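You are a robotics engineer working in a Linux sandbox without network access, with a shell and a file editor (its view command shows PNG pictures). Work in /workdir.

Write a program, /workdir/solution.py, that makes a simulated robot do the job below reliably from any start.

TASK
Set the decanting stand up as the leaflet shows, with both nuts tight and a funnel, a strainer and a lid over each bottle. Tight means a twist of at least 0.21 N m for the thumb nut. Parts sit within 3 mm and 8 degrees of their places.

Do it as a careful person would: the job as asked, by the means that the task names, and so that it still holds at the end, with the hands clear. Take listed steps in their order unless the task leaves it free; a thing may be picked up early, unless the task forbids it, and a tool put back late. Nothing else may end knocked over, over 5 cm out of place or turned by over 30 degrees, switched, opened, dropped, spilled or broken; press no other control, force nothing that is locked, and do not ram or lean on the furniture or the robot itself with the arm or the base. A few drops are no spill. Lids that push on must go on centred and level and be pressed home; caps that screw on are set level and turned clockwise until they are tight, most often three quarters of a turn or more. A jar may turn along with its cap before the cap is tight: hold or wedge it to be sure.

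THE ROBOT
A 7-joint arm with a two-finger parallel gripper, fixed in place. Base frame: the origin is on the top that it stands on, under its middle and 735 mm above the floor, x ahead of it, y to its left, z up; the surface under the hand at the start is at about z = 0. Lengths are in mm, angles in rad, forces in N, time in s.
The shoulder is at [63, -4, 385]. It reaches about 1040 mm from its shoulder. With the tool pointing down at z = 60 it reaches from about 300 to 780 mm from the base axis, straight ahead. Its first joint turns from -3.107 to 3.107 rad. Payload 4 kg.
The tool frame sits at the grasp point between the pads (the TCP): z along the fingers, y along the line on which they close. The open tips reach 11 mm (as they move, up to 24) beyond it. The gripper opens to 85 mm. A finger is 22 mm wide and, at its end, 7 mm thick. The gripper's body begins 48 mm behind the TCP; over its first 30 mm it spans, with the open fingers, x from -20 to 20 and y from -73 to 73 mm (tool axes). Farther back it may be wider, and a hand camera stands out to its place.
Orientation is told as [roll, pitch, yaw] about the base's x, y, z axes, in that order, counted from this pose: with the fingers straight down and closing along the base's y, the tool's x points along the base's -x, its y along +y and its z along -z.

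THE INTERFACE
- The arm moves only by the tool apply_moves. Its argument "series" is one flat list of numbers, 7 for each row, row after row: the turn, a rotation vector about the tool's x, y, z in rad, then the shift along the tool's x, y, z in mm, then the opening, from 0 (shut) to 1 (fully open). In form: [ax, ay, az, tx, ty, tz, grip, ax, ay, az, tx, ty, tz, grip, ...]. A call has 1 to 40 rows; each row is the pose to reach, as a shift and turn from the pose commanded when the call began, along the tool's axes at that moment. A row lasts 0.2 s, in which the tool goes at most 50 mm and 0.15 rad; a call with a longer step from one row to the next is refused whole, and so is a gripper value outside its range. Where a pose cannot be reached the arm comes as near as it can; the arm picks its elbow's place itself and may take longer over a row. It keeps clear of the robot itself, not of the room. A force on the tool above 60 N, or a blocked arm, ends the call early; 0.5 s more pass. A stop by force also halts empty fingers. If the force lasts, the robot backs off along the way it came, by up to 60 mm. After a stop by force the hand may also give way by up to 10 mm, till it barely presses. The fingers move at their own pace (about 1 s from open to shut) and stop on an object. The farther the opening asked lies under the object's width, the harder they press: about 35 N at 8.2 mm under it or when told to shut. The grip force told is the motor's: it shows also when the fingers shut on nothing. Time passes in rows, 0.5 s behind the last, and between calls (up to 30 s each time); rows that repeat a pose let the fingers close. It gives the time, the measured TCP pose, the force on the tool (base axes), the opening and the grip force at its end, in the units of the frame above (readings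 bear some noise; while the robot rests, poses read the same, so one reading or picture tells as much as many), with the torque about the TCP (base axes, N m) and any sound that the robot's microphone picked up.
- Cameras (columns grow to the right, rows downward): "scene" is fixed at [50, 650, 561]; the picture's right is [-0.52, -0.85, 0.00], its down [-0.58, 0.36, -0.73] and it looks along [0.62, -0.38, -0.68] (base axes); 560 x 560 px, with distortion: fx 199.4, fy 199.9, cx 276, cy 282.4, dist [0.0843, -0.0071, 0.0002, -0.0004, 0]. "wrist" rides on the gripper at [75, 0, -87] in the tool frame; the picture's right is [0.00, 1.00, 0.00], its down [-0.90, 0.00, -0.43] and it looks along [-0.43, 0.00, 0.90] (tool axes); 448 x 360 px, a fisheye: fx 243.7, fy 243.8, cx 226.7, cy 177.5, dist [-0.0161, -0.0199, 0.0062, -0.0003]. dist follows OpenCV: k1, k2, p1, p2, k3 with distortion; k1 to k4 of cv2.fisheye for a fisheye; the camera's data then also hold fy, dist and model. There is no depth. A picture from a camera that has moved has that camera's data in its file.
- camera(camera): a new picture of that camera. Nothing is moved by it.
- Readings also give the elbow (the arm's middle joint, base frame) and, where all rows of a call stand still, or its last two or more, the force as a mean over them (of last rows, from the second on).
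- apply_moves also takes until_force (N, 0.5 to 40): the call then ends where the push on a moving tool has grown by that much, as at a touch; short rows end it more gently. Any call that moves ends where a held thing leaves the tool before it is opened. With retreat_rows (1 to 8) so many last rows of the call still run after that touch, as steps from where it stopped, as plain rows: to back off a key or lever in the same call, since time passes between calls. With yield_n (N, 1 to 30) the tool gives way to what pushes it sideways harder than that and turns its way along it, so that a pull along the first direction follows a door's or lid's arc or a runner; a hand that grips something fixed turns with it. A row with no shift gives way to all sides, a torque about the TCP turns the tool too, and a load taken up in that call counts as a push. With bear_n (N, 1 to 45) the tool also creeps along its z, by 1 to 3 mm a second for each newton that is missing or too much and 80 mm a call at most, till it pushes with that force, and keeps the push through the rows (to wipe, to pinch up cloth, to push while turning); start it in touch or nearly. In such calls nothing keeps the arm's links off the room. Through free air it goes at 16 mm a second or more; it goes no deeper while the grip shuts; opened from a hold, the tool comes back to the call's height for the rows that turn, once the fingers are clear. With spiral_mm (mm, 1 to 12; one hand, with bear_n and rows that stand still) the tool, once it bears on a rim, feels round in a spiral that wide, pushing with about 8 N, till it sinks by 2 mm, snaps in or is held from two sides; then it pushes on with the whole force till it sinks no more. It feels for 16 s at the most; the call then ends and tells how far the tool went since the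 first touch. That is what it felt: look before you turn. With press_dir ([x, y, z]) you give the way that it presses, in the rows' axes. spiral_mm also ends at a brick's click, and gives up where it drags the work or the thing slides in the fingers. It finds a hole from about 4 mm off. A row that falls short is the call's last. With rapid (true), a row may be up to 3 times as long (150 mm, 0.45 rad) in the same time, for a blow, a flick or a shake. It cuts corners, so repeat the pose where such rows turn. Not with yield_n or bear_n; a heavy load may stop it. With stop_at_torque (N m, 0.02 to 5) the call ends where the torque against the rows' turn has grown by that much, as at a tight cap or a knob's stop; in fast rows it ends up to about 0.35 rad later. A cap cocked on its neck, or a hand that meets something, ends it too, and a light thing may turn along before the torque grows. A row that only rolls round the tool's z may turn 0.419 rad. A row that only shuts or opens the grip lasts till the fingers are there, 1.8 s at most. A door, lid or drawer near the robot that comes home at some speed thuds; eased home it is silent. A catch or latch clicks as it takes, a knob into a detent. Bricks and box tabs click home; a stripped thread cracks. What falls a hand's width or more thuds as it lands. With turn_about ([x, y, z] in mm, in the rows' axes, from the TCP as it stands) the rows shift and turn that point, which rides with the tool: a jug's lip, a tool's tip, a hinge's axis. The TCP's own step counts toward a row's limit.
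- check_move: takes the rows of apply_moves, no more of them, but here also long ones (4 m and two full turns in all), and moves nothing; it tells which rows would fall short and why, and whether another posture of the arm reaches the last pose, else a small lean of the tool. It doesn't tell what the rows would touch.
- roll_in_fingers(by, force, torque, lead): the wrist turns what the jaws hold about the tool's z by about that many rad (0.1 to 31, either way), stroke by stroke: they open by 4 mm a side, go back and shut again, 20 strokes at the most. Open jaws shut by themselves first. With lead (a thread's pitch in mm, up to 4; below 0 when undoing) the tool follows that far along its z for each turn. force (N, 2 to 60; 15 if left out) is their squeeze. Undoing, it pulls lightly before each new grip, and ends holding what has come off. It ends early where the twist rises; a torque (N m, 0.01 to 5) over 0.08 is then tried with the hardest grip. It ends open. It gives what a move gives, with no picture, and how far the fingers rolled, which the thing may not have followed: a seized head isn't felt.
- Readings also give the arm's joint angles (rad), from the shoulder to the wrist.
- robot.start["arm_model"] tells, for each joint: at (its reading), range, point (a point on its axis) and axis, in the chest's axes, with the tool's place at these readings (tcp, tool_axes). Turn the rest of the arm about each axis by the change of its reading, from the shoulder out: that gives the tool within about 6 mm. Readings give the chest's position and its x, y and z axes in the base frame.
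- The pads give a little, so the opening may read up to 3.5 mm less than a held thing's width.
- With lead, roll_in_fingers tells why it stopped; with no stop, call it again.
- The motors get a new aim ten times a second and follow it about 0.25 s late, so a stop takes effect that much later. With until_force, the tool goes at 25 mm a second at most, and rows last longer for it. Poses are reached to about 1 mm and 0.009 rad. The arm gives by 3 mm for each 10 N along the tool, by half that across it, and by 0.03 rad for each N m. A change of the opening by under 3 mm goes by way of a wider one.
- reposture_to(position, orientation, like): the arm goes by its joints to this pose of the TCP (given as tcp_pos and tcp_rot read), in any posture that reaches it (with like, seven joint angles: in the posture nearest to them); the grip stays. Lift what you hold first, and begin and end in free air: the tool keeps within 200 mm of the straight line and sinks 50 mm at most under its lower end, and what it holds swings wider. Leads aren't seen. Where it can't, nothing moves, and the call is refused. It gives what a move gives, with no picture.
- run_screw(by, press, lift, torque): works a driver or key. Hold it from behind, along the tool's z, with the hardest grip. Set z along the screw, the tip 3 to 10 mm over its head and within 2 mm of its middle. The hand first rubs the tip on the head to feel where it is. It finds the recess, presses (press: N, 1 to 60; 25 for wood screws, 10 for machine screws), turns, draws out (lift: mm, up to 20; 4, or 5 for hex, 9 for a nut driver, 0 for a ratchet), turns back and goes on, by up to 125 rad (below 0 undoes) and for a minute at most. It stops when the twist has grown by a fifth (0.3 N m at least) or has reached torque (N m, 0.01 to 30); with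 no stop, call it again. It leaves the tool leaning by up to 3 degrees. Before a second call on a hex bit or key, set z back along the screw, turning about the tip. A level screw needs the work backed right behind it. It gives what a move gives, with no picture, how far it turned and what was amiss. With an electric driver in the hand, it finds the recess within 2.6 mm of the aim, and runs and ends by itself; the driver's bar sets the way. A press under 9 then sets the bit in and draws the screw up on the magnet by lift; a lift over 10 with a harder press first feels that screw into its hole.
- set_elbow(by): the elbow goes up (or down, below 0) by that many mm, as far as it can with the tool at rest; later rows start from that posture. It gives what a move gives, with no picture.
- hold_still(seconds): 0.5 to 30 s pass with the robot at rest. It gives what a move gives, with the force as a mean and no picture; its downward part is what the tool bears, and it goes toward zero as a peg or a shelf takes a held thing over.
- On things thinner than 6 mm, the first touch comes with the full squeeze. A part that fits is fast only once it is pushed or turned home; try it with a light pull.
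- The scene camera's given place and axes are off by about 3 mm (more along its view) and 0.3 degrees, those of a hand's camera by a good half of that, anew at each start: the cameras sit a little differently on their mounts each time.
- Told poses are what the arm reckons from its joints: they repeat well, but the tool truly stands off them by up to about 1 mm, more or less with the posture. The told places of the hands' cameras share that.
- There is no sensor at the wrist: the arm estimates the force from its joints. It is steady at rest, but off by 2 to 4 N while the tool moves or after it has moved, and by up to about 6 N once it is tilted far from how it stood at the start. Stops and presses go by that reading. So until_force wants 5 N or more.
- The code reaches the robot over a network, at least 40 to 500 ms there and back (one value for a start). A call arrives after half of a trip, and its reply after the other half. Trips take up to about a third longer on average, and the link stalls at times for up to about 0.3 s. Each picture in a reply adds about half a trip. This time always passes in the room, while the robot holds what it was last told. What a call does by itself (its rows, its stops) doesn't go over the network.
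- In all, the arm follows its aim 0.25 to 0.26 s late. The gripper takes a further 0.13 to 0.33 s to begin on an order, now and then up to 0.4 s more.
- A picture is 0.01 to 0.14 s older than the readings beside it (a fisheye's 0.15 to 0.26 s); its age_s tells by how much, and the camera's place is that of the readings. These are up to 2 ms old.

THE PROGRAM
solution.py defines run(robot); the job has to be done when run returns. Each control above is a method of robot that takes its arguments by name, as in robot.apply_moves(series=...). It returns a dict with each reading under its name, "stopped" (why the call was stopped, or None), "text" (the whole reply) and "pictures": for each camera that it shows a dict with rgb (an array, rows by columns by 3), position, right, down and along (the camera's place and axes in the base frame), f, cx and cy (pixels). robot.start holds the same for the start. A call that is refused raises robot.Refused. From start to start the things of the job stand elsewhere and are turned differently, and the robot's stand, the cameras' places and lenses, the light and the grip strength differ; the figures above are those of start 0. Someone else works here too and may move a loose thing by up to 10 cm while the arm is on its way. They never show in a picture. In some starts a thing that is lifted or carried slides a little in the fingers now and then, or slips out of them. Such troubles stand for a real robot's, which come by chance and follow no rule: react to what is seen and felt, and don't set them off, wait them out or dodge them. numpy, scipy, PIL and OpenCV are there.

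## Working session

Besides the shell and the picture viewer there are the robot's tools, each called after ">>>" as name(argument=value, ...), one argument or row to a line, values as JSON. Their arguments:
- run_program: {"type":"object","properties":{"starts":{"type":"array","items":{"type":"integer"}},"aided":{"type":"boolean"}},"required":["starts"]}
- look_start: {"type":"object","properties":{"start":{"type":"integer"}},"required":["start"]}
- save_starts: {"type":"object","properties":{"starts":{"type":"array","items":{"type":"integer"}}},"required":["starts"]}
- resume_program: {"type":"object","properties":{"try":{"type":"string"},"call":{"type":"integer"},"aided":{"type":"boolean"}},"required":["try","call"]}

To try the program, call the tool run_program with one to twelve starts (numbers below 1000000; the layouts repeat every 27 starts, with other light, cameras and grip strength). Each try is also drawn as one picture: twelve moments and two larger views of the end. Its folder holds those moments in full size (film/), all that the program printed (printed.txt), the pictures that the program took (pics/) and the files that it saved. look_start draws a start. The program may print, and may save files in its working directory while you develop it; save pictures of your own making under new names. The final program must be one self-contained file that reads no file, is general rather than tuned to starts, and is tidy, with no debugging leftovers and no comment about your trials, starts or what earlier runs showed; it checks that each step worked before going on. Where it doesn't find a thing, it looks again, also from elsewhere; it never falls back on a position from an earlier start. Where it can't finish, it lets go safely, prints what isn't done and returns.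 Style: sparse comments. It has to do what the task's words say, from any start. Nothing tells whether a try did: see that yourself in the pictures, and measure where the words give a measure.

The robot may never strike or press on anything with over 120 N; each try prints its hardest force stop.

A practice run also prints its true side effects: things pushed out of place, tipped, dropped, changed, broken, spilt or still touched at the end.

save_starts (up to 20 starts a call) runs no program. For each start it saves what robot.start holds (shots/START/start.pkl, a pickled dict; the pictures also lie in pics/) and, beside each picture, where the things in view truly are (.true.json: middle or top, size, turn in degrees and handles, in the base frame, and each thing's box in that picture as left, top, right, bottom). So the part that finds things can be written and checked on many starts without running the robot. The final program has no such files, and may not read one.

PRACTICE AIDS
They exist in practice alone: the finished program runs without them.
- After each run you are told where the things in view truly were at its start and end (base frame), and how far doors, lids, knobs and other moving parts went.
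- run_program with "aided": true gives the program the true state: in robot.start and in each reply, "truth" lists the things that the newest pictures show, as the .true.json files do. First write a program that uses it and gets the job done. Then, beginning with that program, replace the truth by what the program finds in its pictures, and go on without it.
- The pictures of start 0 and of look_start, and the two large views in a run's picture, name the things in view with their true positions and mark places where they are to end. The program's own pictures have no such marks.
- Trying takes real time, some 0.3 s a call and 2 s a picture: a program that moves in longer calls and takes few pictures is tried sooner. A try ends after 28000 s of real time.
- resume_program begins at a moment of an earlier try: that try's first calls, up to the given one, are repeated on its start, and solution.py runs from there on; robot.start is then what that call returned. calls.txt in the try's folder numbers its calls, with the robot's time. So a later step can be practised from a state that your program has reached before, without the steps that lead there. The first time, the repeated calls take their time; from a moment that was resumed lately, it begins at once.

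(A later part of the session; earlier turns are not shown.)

```bash
cd /workdir; ls; ls src dev tmp runs; wc -l src/*; cat src/a_geom.py src/b_shapes.py
```

```text
dev
pics
runs
shots
solution.py
src
start0
tmp
dev:
build.py
core.py
dv.py
lib0.py
survey0.py

runs:
003_start2
004_start4
005_start3
006_start4
007_start4
008_start4
009_start10
009_start13
009_start15
009_start5
009_start6
009_start8
010_start12
010_start14
010_start17
010_start19
010_start2
010_start21
010_start24
010_start26
010_start7
010_start9

src:
a_geom.py
b_shapes.py
c_view.py
d_search.py
e_scene.py
f_room.py
g_arm.py
h_plan.py

tmp:
a.png
all10.sh
b.png
cal4.pkl
det_009_start10.pkl
det_009_start13.pkl
det_009_start15.pkl
det_009_start5.pkl
det_009_start6.pkl
det_009_start8.pkl
det_010_start12.pkl
det_010_start14.pkl
det_010_start17.pkl
det_010_start19.pkl
det_010_start2.pkl
det_010_start21.pkl
det_010_start24.pkl
det_010_start26.pkl
det_010_start7.pkl
det_010_start9.pkl
list.py
m2.py
meas.py
o1.txt
o2.txt
rect.py
s24.png
s4.png
sheet.py
t1.py
t10.py
t11.py
t2.py
t3.py
t4.py
t5.py
t6.py
t7.py
t8.py
t9.py
   73 src/a_geom.py
  212 src/b_shapes.py
  188 src/c_view.py
  161 src/d_search.py
   90 src/e_scene.py
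  116 src/f_room.py
   94 src/g_arm.py
  105 src/h_plan.py
 1039 total
"""Sets up the decanting stand: finds the parts with the hand camera and fits them in the leaflet's order."""
import collections
import functools
import itertools

import cv2
import numpy as np
from scipy.spatial.transform import Rotation

cv2.setNumThreads(1)
X, Y, Z = np.eye(3)
TAU = 2 * np.pi


# ---------------------------------------------------------------- poses

def turn(vector):
    return Rotation.from_rotvec(vector).as_matrix()


def turn_of(matrix):
    return Rotation.from_matrix(matrix).as_rotvec()


def pose(place=(0, 0, 0), axes=np.eye(3)):
    T = np.zeros(np.broadcast_shapes(np.shape(place)[:-1], np.shape(axes)[:-2]) + (4, 4))
    T[..., :3, :3], T[..., :3, 3], T[..., 3, 3] = axes, place, 1
    return T


def inverse(T):
    return np.linalg.inv(T)


def moved(T, points):
    points = np.asarray(points)
    shift = T[..., None, :3, 3] if points.ndim > 1 else T[..., :3, 3]
    return points @ np.swapaxes(T[..., :3, :3], -1, -2) + shift


def norm(v):
    return np.sqrt(np.sum(np.square(v), -1))


def unit(v):
    return v / (norm(v)[..., None] + 1e-12)


def wrap(angle):
    return (angle + np.pi) % TAU - np.pi


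def heading(angle):
    return np.stack([np.cos(angle), np.sin(angle), 0 * angle], -1)


def tipped(axis):
    """The least turn that takes z to the axis."""
    hinge = np.cross(Z, axis) + 1e-9 * X
    return turn(unit(hinge) * np.arctan2(norm(hinge), axis[..., 2])[..., None])


def yaw_of(T):
    return np.arctan2(T[..., 1, 0], T[..., 0, 0])


def grid(*axes):
    return np.stack(np.meshgrid(*axes, indexing='ij'), -1).reshape(-1, len(axes))


def span(low, high, step):
    return np.linspace(low, high, int(np.ceil(abs(high - low) / step)) + 1)


# ---------------------------------------------------------------- shapes

def loop(half_x, half_y, corner, step):
    """Points round a rounded rectangle and its outward normals."""
    signs = np.array([[1, 1, 0], [-1, 1, 0], [-1, -1, 0], [1, -1, 0]])
    hubs = signs * [half_x - corner, half_y - corner, 0]
    points, normals = [], []
    for k in range(4):
        n = max(round(corner * TAU / 4 / step), 3 if corner > 3 else 0)
        normals.append(heading((k + (np.arange(n) + .5) / max(n, 1)) * TAU / 4))
        points.append(hubs[k] + corner * normals[-1])
        side = hubs[(k + 1) % 4] - hubs[k]
        n = round(norm(side) / step)
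        normals.append(heading(np.full(n, (k + 1) * TAU / 4)))
        points.append(hubs[k] + corner * normals[-1] + np.outer((np.arange(n) + .5) / max(n, 1), side))
    return np.vstack(points), np.vstack(normals)


class Solid:
    """Has edges: rows of point, tangent and the normals of the two faces that meet there."""

    def outline(self, eye):
        point, tangent, first, second = np.swapaxes(self.edges, 0, 1)
        facing = [np.sum((eye - point) * normal, 1) > 0 for normal in (first, second)]
        seen = facing[0] | facing[1]
        return point[seen], tangent[seen], np.where(facing[0] & facing[1], .6, 1)[seen]


class Lathe(Solid):
    """A turned solid, given by its half section (r, z), counter-clockwise."""

    def __init__(self, section, at=(0, 0), step=2.5):
        self.at, self.step = np.array([*at, 0.]), step
        self.start = np.array(section, float)
        self.run = np.roll(self.start, -1, 0) - self.start
        self.normal = unit(self.run[:, ::-1] * [1, -1])
        edges, skin = [], []
        for (r, z), run, before, after in zip(self.start, self.run, np.roll(self.normal, 1, 0), self.normal):
            if r > 0 and before @ after < .9:
                point, out = loop(r, r, r, step)
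                faces = [nr * out + nz * Z for nr, nz in (before, after)]
                edges.append(np.stack([self.at + point + z * Z, np.cross(Z, out), *faces], 1))
            for rr, zz in (r, z) + np.outer(span(0, 1, 2.5 / norm(run))[:-1], run):
                skin.append(self.at + heading(span(0, TAU, 2.5 / (rr + .1))) * rr + zz * Z)
        self.edges, self.skin = np.vstack(edges), np.vstack(skin)

    def outline(self, eye):
        parts = [super().outline(eye)]
        eye = eye - self.at
        for start, run, (nr, nz) in zip(self.start, self.run, self.normal):
            n = round(norm(run) / self.step)
            cos = (nr * start[0] - nz * (eye[2] - start[1])) / (nr * norm(eye[:2]) + 1e-9)
            if nr > .1 and n and abs(cos) < 1:
                r, z = (start + np.outer((np.arange(n) + .5) / n, run)).T
                for out in heading(np.arctan2(eye[1], eye[0]) + np.arccos(cos) * np.array([-1, 1])):
                    tangent = np.tile(nr * Z - nz * out, (n, 1))
                    parts.append((self.at + np.outer(r, out) + np.outer(z, Z), tangent, np.ones(n)))
        return [np.concatenate(column) for column in zip(*parts)]

    def hides(self, points, eye):
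        p, d = (points - self.at).T[:, :, None], unit(eye - points).T[:, :, None]
        nr, nz = self.normal.T
        offset = np.sum(self.normal * self.start, 1) - nz * p[2]
        a = nr ** 2 * (d[0] ** 2 + d[1] ** 2) - (nz * d[2]) ** 2 + 1e-12
        b = nr ** 2 * (p[0] * d[0] + p[1] * d[1]) + offset * nz * d[2]
        c = nr ** 2 * (p[0] ** 2 + p[1] ** 2) - offset ** 2
        t = (-b + np.sqrt(np.maximum(b * b - a * c, 0)) * np.array([-1, 1])[:, None, None]) / a
        r = np.hypot(p[0] + t * d[0], p[1] + t * d[1]) - self.start[:, 0]
        z = p[2] + t * d[2] - self.start[:, 1]
        share = (r * self.run[:, 0] + z * self.run[:, 1]) / norm(self.run) ** 2
        return ((t > .7) & (abs(r * nr + z * nz) < .01) & (share >= 0) & (share <= 1)).any((0, 2))


class Plate(Solid):
    """A slab with rounded corners. Its holes are (x, half x, half y, corner radius, depth)."""

    def __init__(self, half_x, half_y, corner, foot, top, holes=(), at=(0, 0), step=2.5):
        self.at, self.holes = np.array([*at, 0.]), holes
        self.low, self.high = self.at + [-half_x, -half_y, foot], self.at + [half_x, half_y, top]
        point, out = loop(half_x, half_y, corner, step)
        rims = [(point + top * Z, out, Z), (point + foot * Z, out, -Z)]
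        for x, *size, depth in holes:
            point, out = loop(*size, step)
            rims.append((point + [x, 0, top], -out, Z))
            rims.append((point + [x, 0, top - depth], -out, Z if depth < top - foot else -Z))
        self.edges = np.vstack([np.stack([self.at + point, np.cross(Z, out), out, cap + 0 * out], 1)
                                for point, out, cap in rims])
        self.skin = box_skin(self.low, self.high, 2.5)
        self.skin = self.skin[~self.in_hole(self.skin)]

    def in_hole(self, points):
        inside = np.zeros(points.shape[:-1], bool)
        for x, half_x, half_y, corner, depth in self.holes:
            off = np.maximum(abs(points[..., :2] - self.at[:2] - [x, 0]) - [half_x - corner, half_y - corner], 0)
            inside |= (norm(off) < corner + .1) & (points[..., 2] > self.high[2] - depth - .1)
        return inside

    def hides(self, points, eye):
        d = unit(eye - points) + 1e-9
        ends = (np.array([self.low + .2, self.high - .2])[:, None] - points) / d
        enter, leave = np.maximum(ends.min(0).max(1), 0), ends.max(0).min(1)
        t = enter + np.linspace(0, 1, 4)[:, None] * (leave - enter)
        inside = points + t[..., None] * d
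        corner = (abs(inside - (self.low + self.high) / 2) > (self.high - self.low) / 2 - 3)[..., :2].all(-1)
        return (leave > enter + .5) & ~(self.in_hole(inside) | corner).all(0)


def box_skin(low, high, step):
    axes = [span(a, b, step) for a, b in zip(low, high)]
    return np.vstack([grid(*axes[:k], [low[k], high[k]], *axes[k + 1:]) for k in range(3)])


class Shape:
    def __init__(self, name, colour, *solids, centre=None):
        self.name, self.colour, self.solids = name, colour, solids
        self.round = len(solids) == 1 and isinstance(solids[0], Lathe)
        self.skin = np.vstack([solid.skin for solid in solids])
        self.low, self.high = self.skin.min(0), self.skin.max(0)
        self.centre = (self.low + self.high) / 2 if centre is None else np.array(centre)
        self.radius = norm(self.skin - self.centre).max()
        self.known = {}

    def hides(self, points, eye):
        return np.any([solid.hides(points, eye) for solid in self.solids], 0)

    def outline(self, eye):
        """The edges seen from the eye: points, tangents and weights."""
        columns = [np.concatenate(c) for c in zip(*(solid.outline(eye) for solid in self.solids))]
        seen = ~self.hides(columns[0], eye)
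        return [column[seen] for column in columns]

    def sketch(self, eye):
        """A thinned outline for searching, shared among like views."""
        ray = eye - self.centre
        rise, bearing = np.arctan2(ray[2], norm(ray[:2])), np.arctan2(ray[1], ray[0])
        key = round(rise / .06), 0 if self.round else round(bearing / .15), round(np.log(norm(ray)) / .3)
            way = heading(key[1] * .15) * np.cos(key[0] * .06) + Z * np.sin(key[0] * .06)
            columns = self.outline(self.centre + way * np.exp(key[2] * .3))
            pick = np.linspace(0, len(columns[0]) - 1, 60 if self.round else 110).astype(int)
            self.known[key] = [column[pick] for column in columns]
        points, tangents, weights = self.known[key]
        cos, sin = (np.cos(bearing), np.sin(bearing)) if self.round else (1, 0)
        spin = np.array([[cos, sin, 0], [-sin, cos, 0], [0, 0, 1]])
        return points @ spin, tangents @ spin, weights


def tube(outer, inner, foot, top, **where):
    return Lathe([(inner, foot), (outer, foot), (outer, top), (inner, top)], **where)


def bores(x, radius, depth):
    return [(side * x, radius, radius, radius, depth) for side in (-1, 1)]


POST_X, BOTTLE_X, POST_TOP, BOARD_TOP = 82, 31, 139, 8
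BASE = Shape('base', 'grey', Plate(100, 45, 5, 0, 14, [(0, 61, 27, 1, 4)]),
             *(tube(4, 0, 14, POST_TOP, at=(x, 0)) for x in (-POST_X, POST_X)))
NEST = Shape('nest', 'teal', Plate(60, 26, 4, 0, 16, bores(BOTTLE_X, 15, 13)))
BAR = Shape('bar', 'red', Plate(100, 21, 5, 0, 8, bores(BOTTLE_X, 14, 8) + bores(POST_X, 4.75, 8)))
SLEEVE = Shape('sleeve', 'black', tube(9, 5.2, 0, 102))
NUT = Shape('nut', 'brass', Lathe([(4.2, 0), (9, 0), (9, 4), (15, 4), (15, 14), (4.2, 14)]))
BOTTLE = Shape('bottle', 'grey', Lathe([(0, 0), (14, 0), (14, 60), (9, 67), (9, 80), (7.5, 80), (7.5, 2), (0, 2)]))
FUNNEL = Shape('funnel', 'grey', Lathe([(3.5, 0), (5.5, 0), (5.5, 28), (13, 40), (21.5, 40), (21.5, 62), (19.5, 62),
                                        (19.5, 42), (12, 42), (3.5, 28)]))
STRAINER = Shape('strainer', 'grey', Lathe([(0, 0), (18.5, 0), (18.5, 29), (17, 29), (17, 2), (0, 2)]))
LID = Shape('lid', 'blue', Lathe([(0, 0), (16, 0), (16, 7), (20, 7), (20, 10), (7, 10), (7, 22), (0, 22)]))
SLAB = Plate(120, 115, 0, 0, BOARD_TOP, step=6)
PEG_BOARD = Shape('board', 'wood', SLAB, *(tube(3.5, 0, 8, 24, at=(x, 82)) for x in (15, 75)),
                  *(Plate(4, 18, 0, 8, 17, at=(x, 5)) for x in (-57, 57)))
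TUBE_BOARD = Shape('board', 'wood', SLAB, *(tube(17.5, 14, 8, 49, at=(x, -3)) for x in (-80, 0)),
                   *(tube(19, 15.5, 8, 15, at=(x, 80)) for x in (-60, 30)))
LEAFLET = Shape('leaflet', 'red', Plate(210, 152, 0, -3, -1, at=(0, 152), step=6),
                Plate(69, 31, 4, -1, 0, bores(21, 13.5, .1), at=(125, 47), step=6), centre=(125, 47, 0))
PEDESTAL = Shape('robot', 'black', Plate(109, 218, 0, 80, 100, at=(10, 0), step=8), tube(48, 0, 100, 115, at=(-60, 170)),
                 tube(28, 0, 100, 600, at=(-60, 170)), tube(48, 0, 100, 400, at=(60, 0)), tube(125, 0, 0, 60, step=8))
LEAFLET_SLOPE = np.radians(60)
STEPS = (NEST, BOTTLE, BOTTLE, SLEEVE, SLEEVE, BAR, NUT, NUT, FUNNEL, FUNNEL, STRAINER, STRAINER, LID, LID)


class Thing:
    """A shape at a pose. The pose of a held thing is in the tool's frame."""

    def __init__(self, shape, T, held=False):
        self.shape, self.T, self.held = shape, T, held

    @property
    def centre(self):
        return moved(self.T, self.shape.centre)

    @property
    def axis(self):
        return self.T[:3, 2]

    def seen_at(self, view):
        return view.tool @ self.T if self.held else self.T


def hand_boxes(opening):
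    """The hand as boxes (low and high corner) in the tool's frame."""
    h, tip = opening / 2, tip_reach(opening)
    side = [((-11, h, tip - 7), (11, h + 7, tip)), ((-11, h, tip - 38), (11, h + 13.5, tip - 7)),
            ((-14, h, tip - 58), (14, h + 32, tip - 38)), ((-19, 0, -100), (19, 65 + opening / 7, -48))]
    other = [((a[0], -b[1], a[2]), (b[0], -a[1], b[2])) for a, b in side]
    rest = [((-58, -19, -120), (-28, 19, -80)), ((38, -16, -140), (104, 16, -80)), ((36, -48, -200), (90, 48, -138))]
    return np.array(side + other + rest, float)


def tip_reach(opening):
    return 24 - .92 * (57.15 - np.sqrt(57.15 ** 2 - (opening / 2 - 4.9) ** 2))
```

```bash
cd /workdir; cat src/c_view.py src/d_search.py
```

```text
# ---------------------------------------------------------------- pictures

BINS = 8


def sample(image, uv):
    uv = np.asarray(uv, np.float32)
    flat = uv.reshape(-1, uv.shape[-2], 2)
    values = cv2.remap(image, flat, None, cv2.INTER_LINEAR, borderMode=cv2.BORDER_REPLICATE)
    return values.reshape(uv.shape[:-1] + image.shape[2:])


def blur(image, sigma):
    return cv2.GaussianBlur(image, (0, 0), sigma)


def camera_pose(picture):
    u, _, vt = np.linalg.svd(np.array([picture[k] for k in ('right', 'down', 'along')]).T)
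    return pose(picture['position'], u @ vt)


class Mount:
    """The hand camera's pose on the tool, as told and as measured."""

    def __init__(self, told):
        self.told, self.T = told, told


class View:
    def __init__(self, picture, mount, opening):
        self.mount, self.rgb = mount, picture['rgb']
        self.tool = camera_pose(picture) @ inverse(mount.told)
        self.focus = np.array([picture['f'], picture['fy']], np.float32)
        self.middle = np.array([picture['cx'], picture['cy']], np.float32)
        self.dist = [float(k) for k in picture['dist']]
        self.size = np.array(self.rgb.shape[1::-1])
        self.smooth = blur(self.rgb.astype(np.float32), .7)
        self.free = self.clear_of_hand(opening)
        self.grain = 2.5 * float(np.median(self.slopes()[0][self.free]))
        self.colours = self.sort_colours()

    @property
    def camera(self):
        return self.tool @ self.mount.T

    @property
    def eye(self):
        return self.camera[:3, 3]

    def pixels(self, local):
        r = np.hypot(local[..., 0], local[..., 1]) + 1e-6
        angle = np.minimum(np.arctan2(r, local[..., 2]), 1.5)
        a, k = angle * angle, self.dist
        scale = angle * (1 + a * (k[0] + a * (k[1] + a * (k[2] + a * k[3])))) / r
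        return local[..., :2] * scale[..., None] * self.focus + self.middle

    def project(self, points):
        return self.pixels(moved(inverse(self.camera), points))

    def index(self, uv):
        u, v = (np.clip(uv[..., k] + .5, 0, self.size[k] - 1).astype(np.int32) for k in (0, 1))
        return v, u

    def sees(self, uv):
        return self.free[self.index(uv)]

    def clear_of_hand(self, opening):
        dark = (self.smooth.max(2) < 14).astype(np.uint8)
        rows, columns = np.indices(dark.shape)
        mask = dark & (np.hypot(columns - self.middle[0], rows - self.middle[1]) > .5 * self.size[0])
        mask[[0, -1]], mask[:, [0, -1]] = 1, 1
        mask = cv2.dilate(mask, np.ones((5, 5)))
        for low, high in hand_boxes(opening)[:8]:
            corners = self.pixels(moved(inverse(self.mount.T), box_skin(low - .5, high + .5, 15)))
            cv2.fillConvexPoly(mask, cv2.convexHull(corners.round().astype(np.int32)), 1)
        return cv2.dilate(mask, np.ones((5, 5))) == 0

    def slopes(self):
        """Strength and direction of the colour gradient."""
        gx, gy = (cv2.Sobel(self.smooth, -1, *order, scale=1 / 8) for order in ((1, 0), (0, 1)))
        xx, xy, yy = (gx * gx).sum(2), (gx * gy).sum(2), (gy * gy).sum(2)
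        return np.sqrt((xx + yy + np.hypot(xx - yy, 2 * xy)) / 2), np.arctan2(2 * xy, xx - yy) / 2

    def edge_maps(self):
        """The sharp edges, and for each direction how near such an edge each pixel is (both in percent)."""
        strength, angle = self.slopes()
        uv = np.dstack(np.indices(angle.shape)[::-1]).astype(np.float32)
        beside = {k: sample(strength, uv + k * np.dstack([np.cos(angle), np.sin(angle)])) for k in (-3, -1, 1, 3)}
        crest = self.free & (strength >= beside[1]) & (strength >= beside[-1])
        sharp = np.maximum(strength - .35 * (beside[3] + beside[-3]), 0) ** 4
        edge = 100 * crest.astype(np.float32) * sharp / (sharp + (.75 * self.grain) ** 4)
        maps = [np.minimum(4 * blur(edge * np.exp(3 * np.cos(2 * angle - k * TAU / BINS) - 3), 1.5), 100) for k in range(BINS)]
        return edge.astype(np.uint8), (maps - blur(np.mean(maps, 0), 4)).astype(np.int8)

    def sort_colours(self):
        light = np.log(self.smooth + 6)
        tint = light[..., [0, 2, 1]] - light[..., 1:2] * [1, 1, 0]
        table = self.free & (norm(tint[..., :2] - [-.03, .07]) < .17) & (self.smooth[..., 1] > 70)
        red, blue, bright = np.moveaxis(tint - (np.median(tint[table], 0) if table.any() else [0, 0, 5]), 2, 0)
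        hue, vivid = np.degrees(np.arctan2(blue, red)), np.hypot(red, blue)
        tests = {'red': (abs(hue + 15) < 20) & (vivid > .25), 'teal': (abs(hue) > 160) & (vivid > .17),
                 'blue': (abs(hue - 135) < 22) & (vivid > .27), 'brass': (abs(hue + 80) < 14) & (vivid > .45),
                 'wood': (abs(hue + 40) < 40) & (vivid > .17), 'black': (bright < -.5) & (vivid < .3),
                 'grey': vivid < .17}
        return {name: (test & self.free).astype(np.uint8) for name, test in tests.items()}

    def edges_across(self, uv, normal, reach):
        """Offsets and strengths of the edges on each point's normal."""
        steps = np.arange(-reach - 1, reach + 1.1, .5)
        line = uv[:, None] + steps[:, None] * normal[:, None]
        along = normal[:, None, ::-1] * [1, -1]
        profile = sum(sample(self.smooth, line + k * along) for k in (-1, 0, 1)) / 3
        slope = norm(profile[:, 2:] - profile[:, :-2])
        left, mid, right = slope[:, :-2], slope[:, 1:-1], slope[:, 2:]
        peak = (mid > left) & (mid >= right) & self.sees(line[:, 2:-2])
        offset = steps[2:-2] + .25 * np.where(peak, (right - left) / np.maximum(2 * mid - left - right, 1e-6), 0)
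        strength = mid ** 4 / (mid ** 4 + (.8 * self.grain) ** 4)
        return offset, peak * strength * np.sqrt(mid / (mid.max(1, keepdims=True) + 1e-6))


def visible_edges(thing, view, others):
    """Points, pixels, image normals and weights of the thing's edges that the view shows."""
    T = thing.seen_at(view)
    points, tangents, weights = thing.shape.outline(moved(inverse(T), view.eye))
    points, tangents = moved(T, points), tangents @ T[:3, :3].T
    uv = view.project(points)
    along = view.project(points + .5 * tangents) - uv
    seen = view.sees(uv)
    rays = unit(points - view.eye)
    for other in others:
        if other is not thing:
            T = other.seen_at(view)
            near = seen & (norm(np.cross(moved(T, other.shape.centre) - view.eye, rays)) < other.shape.radius)
            if near.any():
                back = inverse(T)
                seen[near] = ~other.shape.hides(moved(back, points[near]), moved(back, view.eye))
    weights = weights * np.minimum(norm(along) * 2.5, 1)
    return points[seen], uv[seen], unit(along[seen, ::-1] * [1, -1]), weights[seen]


def in_view(thing, view):
    centre = moved(thing.seen_at(view), thing.shape.centre)
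    margin = thing.shape.radius / norm(centre - view.eye) * view.focus
    return (abs(view.project(centre) - view.middle) < view.size / 2 + margin).all()


def fit(groups, views, others=(), reaches=(6, 3, 2), mount_spread=None):
    """Moves groups of things till their edges lie on those in the views.

    A group is (things, spread): how far it may shift (x, y, z) and turn (x, y, z) from where it is."""
    spreads = [spread for _, spread in groups] + ([mount_spread] if mount_spread else [])
    prior = 1 / np.concatenate(spreads) ** 2
    total = np.zeros(len(prior))
    for reach in reaches:
        blocks = []
        for view, (k, (things, _)) in itertools.product(views, enumerate(groups)):
            for thing in things:
                points, uv, normal, weights = visible_edges(thing, view, others) if in_view(thing, view) else [()] * 4
                if len(points) < 4:
                    continue
                pull = np.stack([np.sum((view.project(points + .1 * e) - uv) * normal, 1) for e in (X, Y, Z)], 1) * 10
                axes = view.tool[:3, :3] if thing.held else np.eye(3)
                hub = moved(things[0].seen_at(view), things[0].shape.centre)
                rows = np.zeros((len(points), len(prior)))
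                rows[:, 6 * k:6 * k + 6] = np.hstack([pull @ axes, np.cross(points - hub, pull) @ axes])
                if mount_spread:
                    axes = view.camera[:3, :3]
                    rows[:, -6:] = -np.hstack([pull @ axes, np.cross(points - view.eye, pull) @ axes])
                blocks.append((rows, weights, *view.edges_across(uv, normal, reach)))
        if not blocks:
            return
        rows, weights, offsets, strengths = (np.concatenate(column) for column in zip(*blocks))
        step = np.zeros(len(prior))
        for sigma in np.geomspace(reach / 2, max(reach / 5, .6), 6):
            shares = strengths * np.exp(-.5 * ((offsets - (rows @ step)[:, None]) / sigma) ** 2)
            shares *= (weights / (shares.sum(1) + .15))[:, None] / (2 + sigma ** 2)
            step = np.linalg.solve(rows.T @ (rows * shares.sum(1)[:, None]) + np.diag(prior),
                                   rows.T @ np.sum(shares * offsets, 1) - prior * total)
        total += step
        for (things, _), change in zip(groups, step.reshape(-1, 6)):
            hub = things[0].centre
            for thing in things:
                thing.T = pose(hub + change[:3], turn(change[3:])) @ pose(-hub) @ thing.T
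        if mount_spread:
            views[0].mount.T = views[0].mount.T @ pose(step[-6:-3], turn(step[-3:]))


# ---------------------------------------------------------------- finding things

DEBUG = {}


class Clues:
    """The edges and colours of a view that the known things do not explain."""

    def __init__(self, view, known):
        self.view = view
        covered, traced = np.zeros((2, *view.free.shape), np.uint8)
        for thing in (thing for thing in known if in_view(thing, view)):
            T = thing.seen_at(view)
            for solid in thing.shape.solids:
                if solid is SLAB:
                    points, tangents, _ = solid.outline(moved(inverse(T), view.eye))
                    points = np.vstack([points + k * tangents for k in range(-3, 3)])
                    traced[view.index(view.project(moved(T, points)))] = 1
                else:
                    covered[view.index(view.project(moved(T, solid.skin)))] = 1
        covered = cv2.morphologyEx(covered, cv2.MORPH_CLOSE, np.ones((9, 9)))
        self.open = view.free & (cv2.dilate(covered | traced, np.ones((5, 5))) == 0)
        edge, maps = view.edge_maps
        self.busy = np.minimum(blur(edge * self.open.astype(np.float32), 6) * .09, 1)
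        self.maps = np.where(self.open, maps, np.int8(12))
        self.tints = {}

    def tint(self, colour):
        if colour not in self.tints:
            self.tints[colour] = (255 * blur((self.view.colours[colour] & self.open).astype(np.float32), 2)).astype(np.uint8)
        return self.tints[colour]


def likely_spots(shape, clues, places, allowed):
    """The places (rows by columns of points, 5 mm apart) where the views hint most at the shape."""
    hints, plain = [], shape.colour in ('grey', 'black')
    for height in {LEAFLET: (41,), SLEEVE: (10, 60), FUNNEL: (20, 55), BOTTLE: (16, 55)}.get(shape, (16,)):
        total, weight = 0, 2e-6
        for clue in clues:
            at = clue.view.index(clue.view.project(places + height * Z))
            share = clue.open[at] / norm(places - clue.view.eye) ** 2
            hint = clue.tint(shape.colour)[at] / 255
            total += share * (clue.busy[at] * hint if plain else hint)
            weight += share
        hints.append(total / weight * allowed)
    hint = blur(np.max(hints, 0), 1 if shape.round else 5 if shape is LEAFLET else shape.radius / 15) * allowed
    spots, least = [], .07 if shape.round or plain else .02
    while len(spots) < (12 if shape is BASE else 30 if plain else 6) and hint.max() > least:
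        spots.append(places.reshape(-1, 3)[hint.argmax()])
        hint[norm(places - spots[-1]) < (21 if shape.round else 50 if shape is BASE else 70)] = 0
    return [spot[:2] for spot in spots]


def stances(shape, facing):
    """The ways the shape may rest; the boards face about the way the leaflet does."""
    if shape is LEAFLET:
        return turn(np.outer(np.arange(-2, 1, .025), Z)) @ turn(X * LEAFLET_SLOPE)
    if not shape.round:
        half = .7 if shape.colour == 'wood' else np.pi / 2
        return turn(np.outer(facing + np.arange(-half, half, .07), Z))
    tilts = {BOTTLE: (72, 90), FUNNEL: (60, 76, 180), SLEEVE: (90,), STRAINER: (20, 90, 180),
             NUT: (20, 42, 90, 180), LID: (18, 35, 140, 180)}[shape]
    axes = [Z]
    for tilt in np.radians(tilts):
        ways = heading(span(0, TAU, 8 / (shape.radius * np.sin(tilt) + .01))[1:])
        axes.extend(ways * np.sin(tilt) + Z * np.cos(tilt))
    return tipped(np.array(axes))


def best_clues(clues, point, radius, count):
    ring = point + heading(np.arange(8) * TAU / 8) * radius
    merit = [clue.view.sees(clue.view.project(ring)).mean() ** 2 * (1 + 3 * clue.open[clue.view.index(
        clue.view.project(ring))].mean()) / (norm(point - clue.view.eye) + 100) for clue in clues]
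    return [clues[k] for k in np.argsort(merit)[::-1][:count] if merit[k] > .25 * max(merit)]


def side_weights(uv, normal, weights):
    """Weights that sum a score over an outline, and two that tell how one-sided it is."""
    out = normal * np.sign(np.sum(normal * (uv - uv.mean(-2, keepdims=True)), -1, keepdims=True))
    out = out - (weights[..., None, :] @ out) / (weights.sum(-1)[..., None, None] + 1e-9)
    return np.stack([weights, weights * out[..., 0], weights * out[..., 1]], -2)


def match(shape, clues, spot, floor, axes, reach, step):
    """For each stance, the best pose near the spot and its score."""
    rise = floor - (axes[:, 2] @ (shape.skin[::5] - shape.centre).T).min(1) + 5 * (shape is BAR)
    poses = pose(np.c_[np.tile(spot, (len(axes), 1)), rise] - axes @ shape.centre, axes)
    shifts = grid(*[span(-reach, reach, step)] * 2).astype(np.float32)
    scores = np.zeros((len(axes), len(shifts)))
    for clue in clues:
        view = clue.view
        sketches = [shape.sketch(eye) for eye in moved(inverse(poses), view.eye)]
        points, tangents, weights = (np.array(column) for column in zip(*sketches))
        points = moved(poses, points)
        uv = view.project(points)
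        along = view.project(points + tangents @ np.swapaxes(axes, 1, 2)) - uv
        bins = np.round(np.arctan2(-along[..., 0], along[..., 1]) / np.pi * BINS).astype(int) % BINS
        rates = np.stack([view.project(points + e) - uv for e in (X, Y)], -2).astype(np.float32)
        v, u = view.index(uv.astype(np.float32)[:, :, None] + shifts @ rates)
        tally = side_weights(uv, unit(along[..., ::-1] * [1, -1]), weights).astype(np.float32) @ clue.maps[bins[..., None], v, u]
        scores += (tally[:, 0] - .6 * np.hypot(tally[:, 1], tally[:, 2])) / weights.sum(1)[:, None]
    poses[:, :2, 3] += shifts[scores.argmax(1)]
    return poses, scores.max(1) / len(clues) / 100


def support(thing, views, others):
    """The share of the thing's outline that the views bear out, and the number of points tried."""
    found = tried = 0
    for view in (view for view in views if in_view(thing, view)):
        _, uv, normal, weights = visible_edges(thing, view, others)
        if len(uv):
            offsets, strengths = view.edges_across(uv, normal, 2)
            tally = side_weights(uv, normal, weights) @ (strengths * np.exp(-.5 * offsets ** 2)).max(1)
            found += tally[0] - .6 * norm(tally[1:])
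            tried += weights.sum()
    return found / (tried + 10), tried


def colour_share(thing, views):
    shares = []
    for view in views:
        uv = view.project(moved(thing.seen_at(view), thing.shape.skin[::5]))
        shares.extend(view.colours[thing.shape.colour][view.index(uv)][view.sees(uv)])
    return np.sum(shares) / (len(shares) + 1)


def play(shape, shift, lean):
    """A spread for fit; a part that is not round is taken to lie about level."""
    if shape.round:
        return shift, shift, shift / 2, lean, lean, lean
    return shift, shift, shift / 2, lean / 8, lean / 8, lean


def search(shape, axes, clues, spots, known, floor_at):
    """The best fit of the shape at each promising spot, as (merit, thing)."""
    rough = []
    reach, step = (15, 3) if shape.round else (35, 5)
    for spot in spots:
        floor = floor_at(spot)
        chosen = best_clues(clues, np.array([*spot, 25]), min(shape.radius, 100), 4)
        if chosen:
            poses, scores = match(shape, chosen, spot, floor, axes, reach, step)
            order = [k for k in np.argsort(-scores)[:3] if scores[k] > .85 * scores.max()]
            if shape.round and 0 not in order and scores[0] > .7 * scores.max():
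                order.append(0)
            rough.append((scores.max(), poses[order], [clue.view for clue in chosen]))
    results = []
    DEBUG[shape] = (spots, rough)
    for score, poses, views in sorted(rough, key=lambda r: -r[0])[:4]:
        if score > .09:
            fits = []
            for thing in (Thing(shape, T) for T in poses):
                fit([([thing], play(shape, 4, .15))], views, known, (5, 3, 2))
                share, tried = support(thing, views, known)
                share *= 1 if shape is LEAFLET else min(1, colour_share(thing, views) / .3)
                fits.append(((share - .25) * tried ** .7, share, thing))
            results.append(max(fits, key=lambda f: f[0])[1:])
            results[-1][1].rough = score
    return results
```

```bash
cd /workdir; cat src/e_scene.py src/f_room.py src/g_arm.py
```

```text
# ---------------------------------------------------------------- what is where

def overlap(one, other):
    """Whether two things would fill much of the same room."""
    one, other = sorted((one, other), key=lambda thing: thing.shape.radius)
    points = moved(inverse(other.T) @ one.T, one.shape.skin[::9])
    inside = [((points > solid.skin.min(0)) & (points < solid.skin.max(0))).all(1) for solid in other.shape.solids]
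    return np.any(inside, 0).mean() > .2


class Scene:
    def __init__(self):
        self.things = [Thing(PEDESTAL, pose())]
        self.bench = None

    def all(self, *shapes):
        return [thing for thing in self.things if thing.shape in shapes]

    def missing(self):
        wanted = [TUBE_BOARD, PEG_BOARD, BASE, *STEPS]
        for thing in self.things:
            if thing.shape in wanted:
                wanted.remove(thing.shape)
        return wanted

    def floor_at(self, spot):
        ring = np.array([*spot[:2], 0]) + 12 * heading(np.arange(8) * TAU / 8)
        return BOARD_TOP * sum((abs(moved(inverse(board.T), ring)[:, :2]) < SLAB.high[:2]).all(1).mean()
                               for board in self.all(PEG_BOARD, TUBE_BOARD))

    def on_bench(self, places):
        x, y, _ = np.moveaxis(moved(inverse(self.bench), places), -1, 0)
        behind_leaflet = (abs(x) < 210) & (y > 0)
        under_robot = (abs(places - [10, 0, 0]) < [105, 215, 1]).all(-1)
        return (x > -560) & (x < 590) & (y > -520) & (y < 185) & ~behind_leaflet & ~under_robot

    def find_leaflet(self, views):
        """Sets the bench frame: on the table under the leaflet's lower edge, y toward the wall."""
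        clues = [Clues(view, self.things) for view in views]
        places = grid(np.arange(-400, 1000., 5), np.arange(-600, 900., 5), [0]).reshape(280, 300, 3)
        spots = likely_spots(LEAFLET, clues, places, norm(places) > 300)
        found = search(LEAFLET, stances(LEAFLET, 0), clues, spots, [], lambda spot: 0)
        merit, sheet = max(found, key=lambda f: f[0], default=(0, None))
        if merit > .4:
            sheet.merit = [(round(m, 2), round(t.rough, 2)) for m, t in found]
            self.things.append(sheet)
            self.bench = pose(sheet.T[:3, 3] * [1, 1, 0], turn(Z * yaw_of(sheet.T)))
        return self.bench is not None

    def find(self, views, shapes, around=None, reach=0, least=.45, upright=False):
        """Looks for those of the shapes that are missing, on the whole bench or around a point."""
        shapes = [shape for shape in shapes if shape in self.missing()]
        if not shapes:
            return
        low, high = ((-700, -800), (1100, 900)) if around is None else (around[:2] - reach, around[:2] + reach)
        axes = [np.arange(a, b, 5.) for a, b in zip(low, high)]
        places = grid(*axes, [0]).reshape(*map(len, axes), 3)
        allowed = self.on_bench(places)
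        rows, columns = allowed.any(1), allowed.any(0)
        places, allowed = places[rows][:, columns], allowed[rows][:, columns]
        clues, found = [Clues(view, self.things) for view in views], []
        for shape in shapes:
            spots = likely_spots(shape, clues, places, allowed)
            axes = stances(shape, yaw_of(self.bench))[:1 if upright else None]
            found += search(shape, axes, clues, spots, self.things, self.floor_at)
        self.adopt(found, least)

    def calibrate(self, views):
        groups = [([thing], (3, 3, 1, .01, .01, .03)) for thing in self.all(BAR, NEST, TUBE_BOARD, SLEEVE, BASE)]
        fit(groups, views, self.things, (5, 3, 2), (2, 2, 2, .004, .004, .004))

    def survey(self, views):
        self.find(views, (TUBE_BOARD, PEG_BOARD, BAR, NEST, LID, NUT), least=.35)
        self.calibrate(views)
        self.find(views, (SLEEVE, FUNNEL, BOTTLE, STRAINER), least=.55, upright=True)
        self.find(views, (BASE,))
        self.find(views, set(self.missing()), least=.5)
        self.find(views, set(self.missing()), least=.4)

    def adopt(self, found, least):
        for merit, thing in sorted(found, key=lambda f: -f[0]):
            thing.merit = merit
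            rivals = [other for other in self.things if other.shape is not LEAFLET and not other.held
                      and (other.shape.colour == 'wood') == (thing.shape.colour == 'wood')]
            if merit > least and thing.shape in self.missing() and not any(overlap(thing, other) for other in rivals):
                self.things.append(thing)
            elif not any(overlap(thing, other) for other in rivals):
                self.rejects.append(thing)


# ---------------------------------------------------------------- room for the arm

SHOULDER = np.array([60, 0, 385.])
UPPER_ARM, FOREARM, HAND = 421, 314.5, 309.5
REACH = 726
OUTWARD = np.diag([1., -1, -1])


def posture(T):
    """Elbow, wrist, the wrist's bend and its roll for tool poses, with the elbow up."""
    wrist, along = moved(T, -HAND * Z), T[..., :3, 2]
    way, distance = unit(wrist - SHOULDER), norm(wrist - SHOULDER)[..., None]
    out = (UPPER_ARM ** 2 - FOREARM ** 2 + distance ** 2) / (2 * distance)
    elbow = SHOULDER + way * out + unit(Z - way * way[..., 2:]) * np.sqrt(np.maximum(UPPER_ARM ** 2 - out ** 2, 0))
    forearm, side = unit(wrist - elbow), unit(np.cross(Z, way))
    hinge = np.cross(forearm, along)
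    hinge = hinge * np.sign(np.sum(hinge * side, -1, keepdims=True) + 1e-9) + .1 * side
    roll = np.arctan2(np.sum(hinge * T[..., :3, 0], -1), -np.sum(hinge * T[..., :3, 1], -1))
    return elbow, wrist, np.arccos(np.clip(np.sum(forearm * along, -1), -1, 1)), roll


def strain(T):
    """How awkward tool poses are for the arm; infinite where they are out of reach."""
    _, wrist, bend, roll = posture(T)
    distance, tilt = norm(wrist - SHOULDER), np.arccos(np.clip(-T[..., 2, 2], -1, 1))
    cost = (roll / 3) ** 2 + np.maximum(distance - 700, 0) / 30 + .6 * tilt + 3 * np.maximum(tilt - .8, 0)
    cost = cost + 4 * np.maximum(.3 - bend, 0) + 2 * np.maximum(abs(roll) - 2.3, 0)
    fits = (distance < REACH) & (norm((wrist - SHOULDER)[..., :2]) > 200) & (distance > 260)
    return np.where(fits & (bend < 1.92) & (abs(roll) < 2.8) & (tilt < 1.7), cost, np.inf)


@functools.lru_cache(None)
def hand_points(opening):
    """Points on the hand and wrist, and the height that each must keep."""
    boxes = hand_boxes(opening)
    parts = [(box_skin(*box, 4), 1) for box in boxes[[0, 1, 4, 5]]]
    parts += [(box_skin(*box, 7), 4) for box in boxes[[2, 3, 6, 7, 8, 9, 10]]]
    ring = heading(span(0, TAU, .2))
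    parts += [(ring * (40 if z > -140 else 50) + z * Z, 8) for z in span(-100, -360, 9)]
    return np.vstack([points for points, _ in parts]), np.concatenate([np.full(len(p), keep) for p, keep in parts])


class Heights:
    """The height of all that stands on the table, widened by 3, 7 and 14 mm, and by an arm's radius."""
    CORNER, CELL, CELLS = np.array([-600, -900]), 2, (900, 950)

    def __init__(self, scene, without=()):
        top = np.zeros(self.CELLS, np.float32)
        for thing in scene.things:
            if not thing.held and thing not in without:
                points = moved(thing.T, thing.shape.skin)
                np.maximum.at(top, self.index(points), points[:, 2])
        if scene.bench is not None:
            for x, y, height in (((-210, 210), (150, 200), 265), ((-2000, 2000), (215, 2000), 2000),
                                 ((640, 2000), (-2000, 2000), 2000)):
                corners = moved(scene.bench, grid(x, y, [0])[[0, 1, 3, 2]])
                cv2.fillConvexPoly(top, ((corners[:, :2] - self.CORNER) / self.CELL)[:, ::-1].astype(np.int32), height)
        self.levels = [cv2.dilate(top, cv2.getStructuringElement(cv2.MORPH_ELLIPSE, (n, n))) for n in (3, 7, 15)]
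        self.wide = cv2.dilate(np.where(top < 300, top, 0), np.ones((55, 55)))

    def index(self, points):
        return tuple(np.clip((points[..., k] - self.CORNER[k]) / self.CELL, 0, self.CELLS[k] - 1).astype(np.int32)
                     for k in (0, 1))

    def gaps(self, poses, points, keep=0):
        """For each widening and pose, how high the points stay above everything."""
        points = moved(poses.astype(np.float32), points.astype(np.float32))
        at, height = self.index(points), points[..., 2] - keep
        return np.array([(height - level[at]).min(-1) for level in self.levels])

    def hand_gaps(self, poses, opening):
        elbow, wrist, _, _ = posture(poses)
        arm = wrist + np.linspace(0, 1, 6)[:, None, None] * (elbow - wrist)
        return np.minimum(self.gaps(poses, *hand_points(round(opening))),
                          (arm[..., 2] - self.wide[self.index(arm)]).min(0) - 60)

    def cost(self, poses, *openings):
        """How awkward and cramped tool poses are; infinite where they are impossible."""
        cost = strain(poses)
        for opening in openings:
            fine = np.isfinite(cost)
            if fine.any():
                cost[fine] += cramp(self.hand_gaps(poses[fine], opening))
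        return cost


def cramp(gaps):
    return np.where(gaps[0] < 0, np.inf, 1. * (gaps[1] < 0) + .3 * (gaps[2] < 0))


def to_polar(T, roll):
    """Bearing and radius of the wrist, height of the tool, its lean and its roll (the one nearest to roll)."""
    wrist = moved(T, -HAND * Z) - SHOULDER
    bearing = np.arctan2(wrist[1], wrist[0])
    axes = turn(-Z * bearing) @ T[:3, :3] @ OUTWARD
    lean = tipped(axes[:, 2])
    return np.array([bearing, norm(wrist[:2]), T[2, 3], *turn_of(lean)[:2], roll + wrap(turn_of(lean.T @ axes)[2] - roll)])


def from_polar(rows):
    bearing, radius, height, _, _, roll = rows.T
    axes = turn(np.outer(bearing, Z)) @ turn(np.c_[rows[:, 3:5], 0 * roll]) @ turn(np.outer(roll, Z)) @ OUTWARD
    rise = height - HAND * axes[:, 2, 2] - SHOULDER[2]
    radius = np.minimum(radius, np.sqrt(np.maximum((REACH + 3) ** 2 - rise ** 2, 1)))
    return pose(SHOULDER + heading(bearing) * radius[:, None] + np.outer(rise, Z) + HAND * axes[:, :, 2], axes)


def sweep(start, end, step, swing):
    """Poses from one set of polar values to another, in steps of about that length and angle at most."""
    poses = from_polar(np.linspace(start, end, 41))
    lengths = norm(np.diff(poses[:, :3, 3], axis=0))
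    angles = norm(turn_of(np.swapaxes(poses[:-1, :3, :3], 1, 2) @ poses[1:, :3, :3]))
    count = int(40 * max(lengths.max() / step, angles.max() / swing)) + 1
    return from_polar(np.linspace(start, end, count + 1)[1:])


# ---------------------------------------------------------------- the arm

class Setback(Exception):
    """A step did not go as planned and may be tried again."""


class Arm:
    def __init__(self, robot):
        self.robot, self.load = robot, None
        self.read(robot.start)
        self.asked = min(self.opening, 85)
        self.mount = Mount(inverse(self.tool) @ camera_pose(robot.start['pictures']['wrist']))

    def read(self, reply):
        self.reply, self.opening, self.joints = reply, reply['opening'], reply['joint angles']
        self.tool = pose(reply['tcp_pos'], Rotation.from_euler('xyz', reply['tcp_rot']).as_matrix() @ np.diag([-1, 1, -1]))
        return reply['stopped']

    def rows(self, poses):
        steps = inverse(self.tool) @ poses
        rows = np.c_[turn_of(steps[:, :3, :3]), steps[:, :3, 3], np.full(len(steps), self.asked / 85)]
        return rows.ravel().tolist()

    def follow(self, poses, **options):
        """Moves through the poses. Returns why it was stopped, if it was."""
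        for k in range(0, len(poses), 18):
            part = poses[k:k + 18]
            if k:
                part = np.concatenate([self.line(part[0])[:-1], part])
            stopped = self.read(self.robot.apply_moves(series=self.rows(np.concatenate([part, part[-1:]])), **options))
            if self.load and self.asked == 0 and self.opening < 6:
                raise Setback(f'the {self.load.shape.name} slipped out of the fingers')
            if stopped or self.off(part[-1]) > 30:
                return stopped or 'fell short'

    def line(self, target, step=40):
        shift, swing = target[:3, 3] - self.tool[:3, 3], turn_of(target[:3, :3] @ self.tool[:3, :3].T)
        shares = span(0, 1, 1 / max(norm(shift) / step, norm(swing) / .13, 1))[1:, None]
        return pose(self.tool[:3, 3] + shares * shift, turn(shares * swing) @ self.tool[:3, :3])

    def off(self, target):
        """How far the tool is from a pose, with turns counted at 100 mm."""
        step = inverse(self.tool) @ target
        return np.hypot(norm(step[:3, 3]), 100 * norm(turn_of(step[:3, :3])))

    def go(self, target, step=40, **options):
        return self.follow(self.line(target, step), **options)

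    def settle(self, target, within=.4):
        for _ in range(4):
            if self.off(target) > within and self.go(target):
                break
        return self.off(target)

    def can_follow(self, poses):
        return 'fall short' not in self.robot.check_move(series=self.rows(poses))['text']

    def open_to(self, opening):
        self.asked = min(opening, 85)
        self.read(self.robot.apply_moves(series=[0, 0, 0, 0, 0, 0, self.asked / 85] * 2))

    def look(self):
        return View(self.robot.camera(camera='wrist')['pictures']['wrist'], self.mount, self.opening)

    def route(self, target, heights, step=42, swing=.13):
        """Up, round the shoulder at the least height that clears all, and down to the target."""
        start, end = to_polar(self.tool, self.joints[6]), to_polar(target, posture(target)[3])
        for level in np.arange(min(start[2], end[2]), 480, 20):
            over = [np.r_[ends[:2], max(ends[2], level), ends[3:]] for ends in (start, end)]
            cruise = sweep(*over, 12, .1)
            gap = heights.hand_gaps(cruise, max(self.opening, self.asked))[2].min()
            if self.load:
                gap = min(gap, heights.gaps(cruise @ self.load.T, self.load.shape.skin[::4])[2].min())
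            if gap > 18:
                legs = [sweep(a, b, step, swing) for a, b in zip([start, *over], [*over, end]) if abs(a - b).max() > 1e-3]
                return np.concatenate([np.concatenate([leg, leg[-1:]]) for leg in legs] + [target[None]])[:-1 if legs else 1]
        raise Setback('there is no clear way for the hand')

    def travel(self, target, heights):
        for attempt in range(3):
            stopped = self.follow(self.route(target, heights))
            if not stopped and self.off(target) > 3:
                stopped = self.go(target) if self.off(target) < 30 else 'fell short'
            self.raise_elbow()
            if not stopped and self.off(target) < 5:
                return
        raise Setback(f'the hand could not get there ({stopped or "fell short"})')

    def raise_elbow(self):
        sag = posture(self.tool)[0][2] - self.reply['elbow'][2]
        if sag > 30 and to_polar(self.tool, 0)[0] < 1.5:
            self.read(self.robot.set_elbow(by=float(sag)))
```

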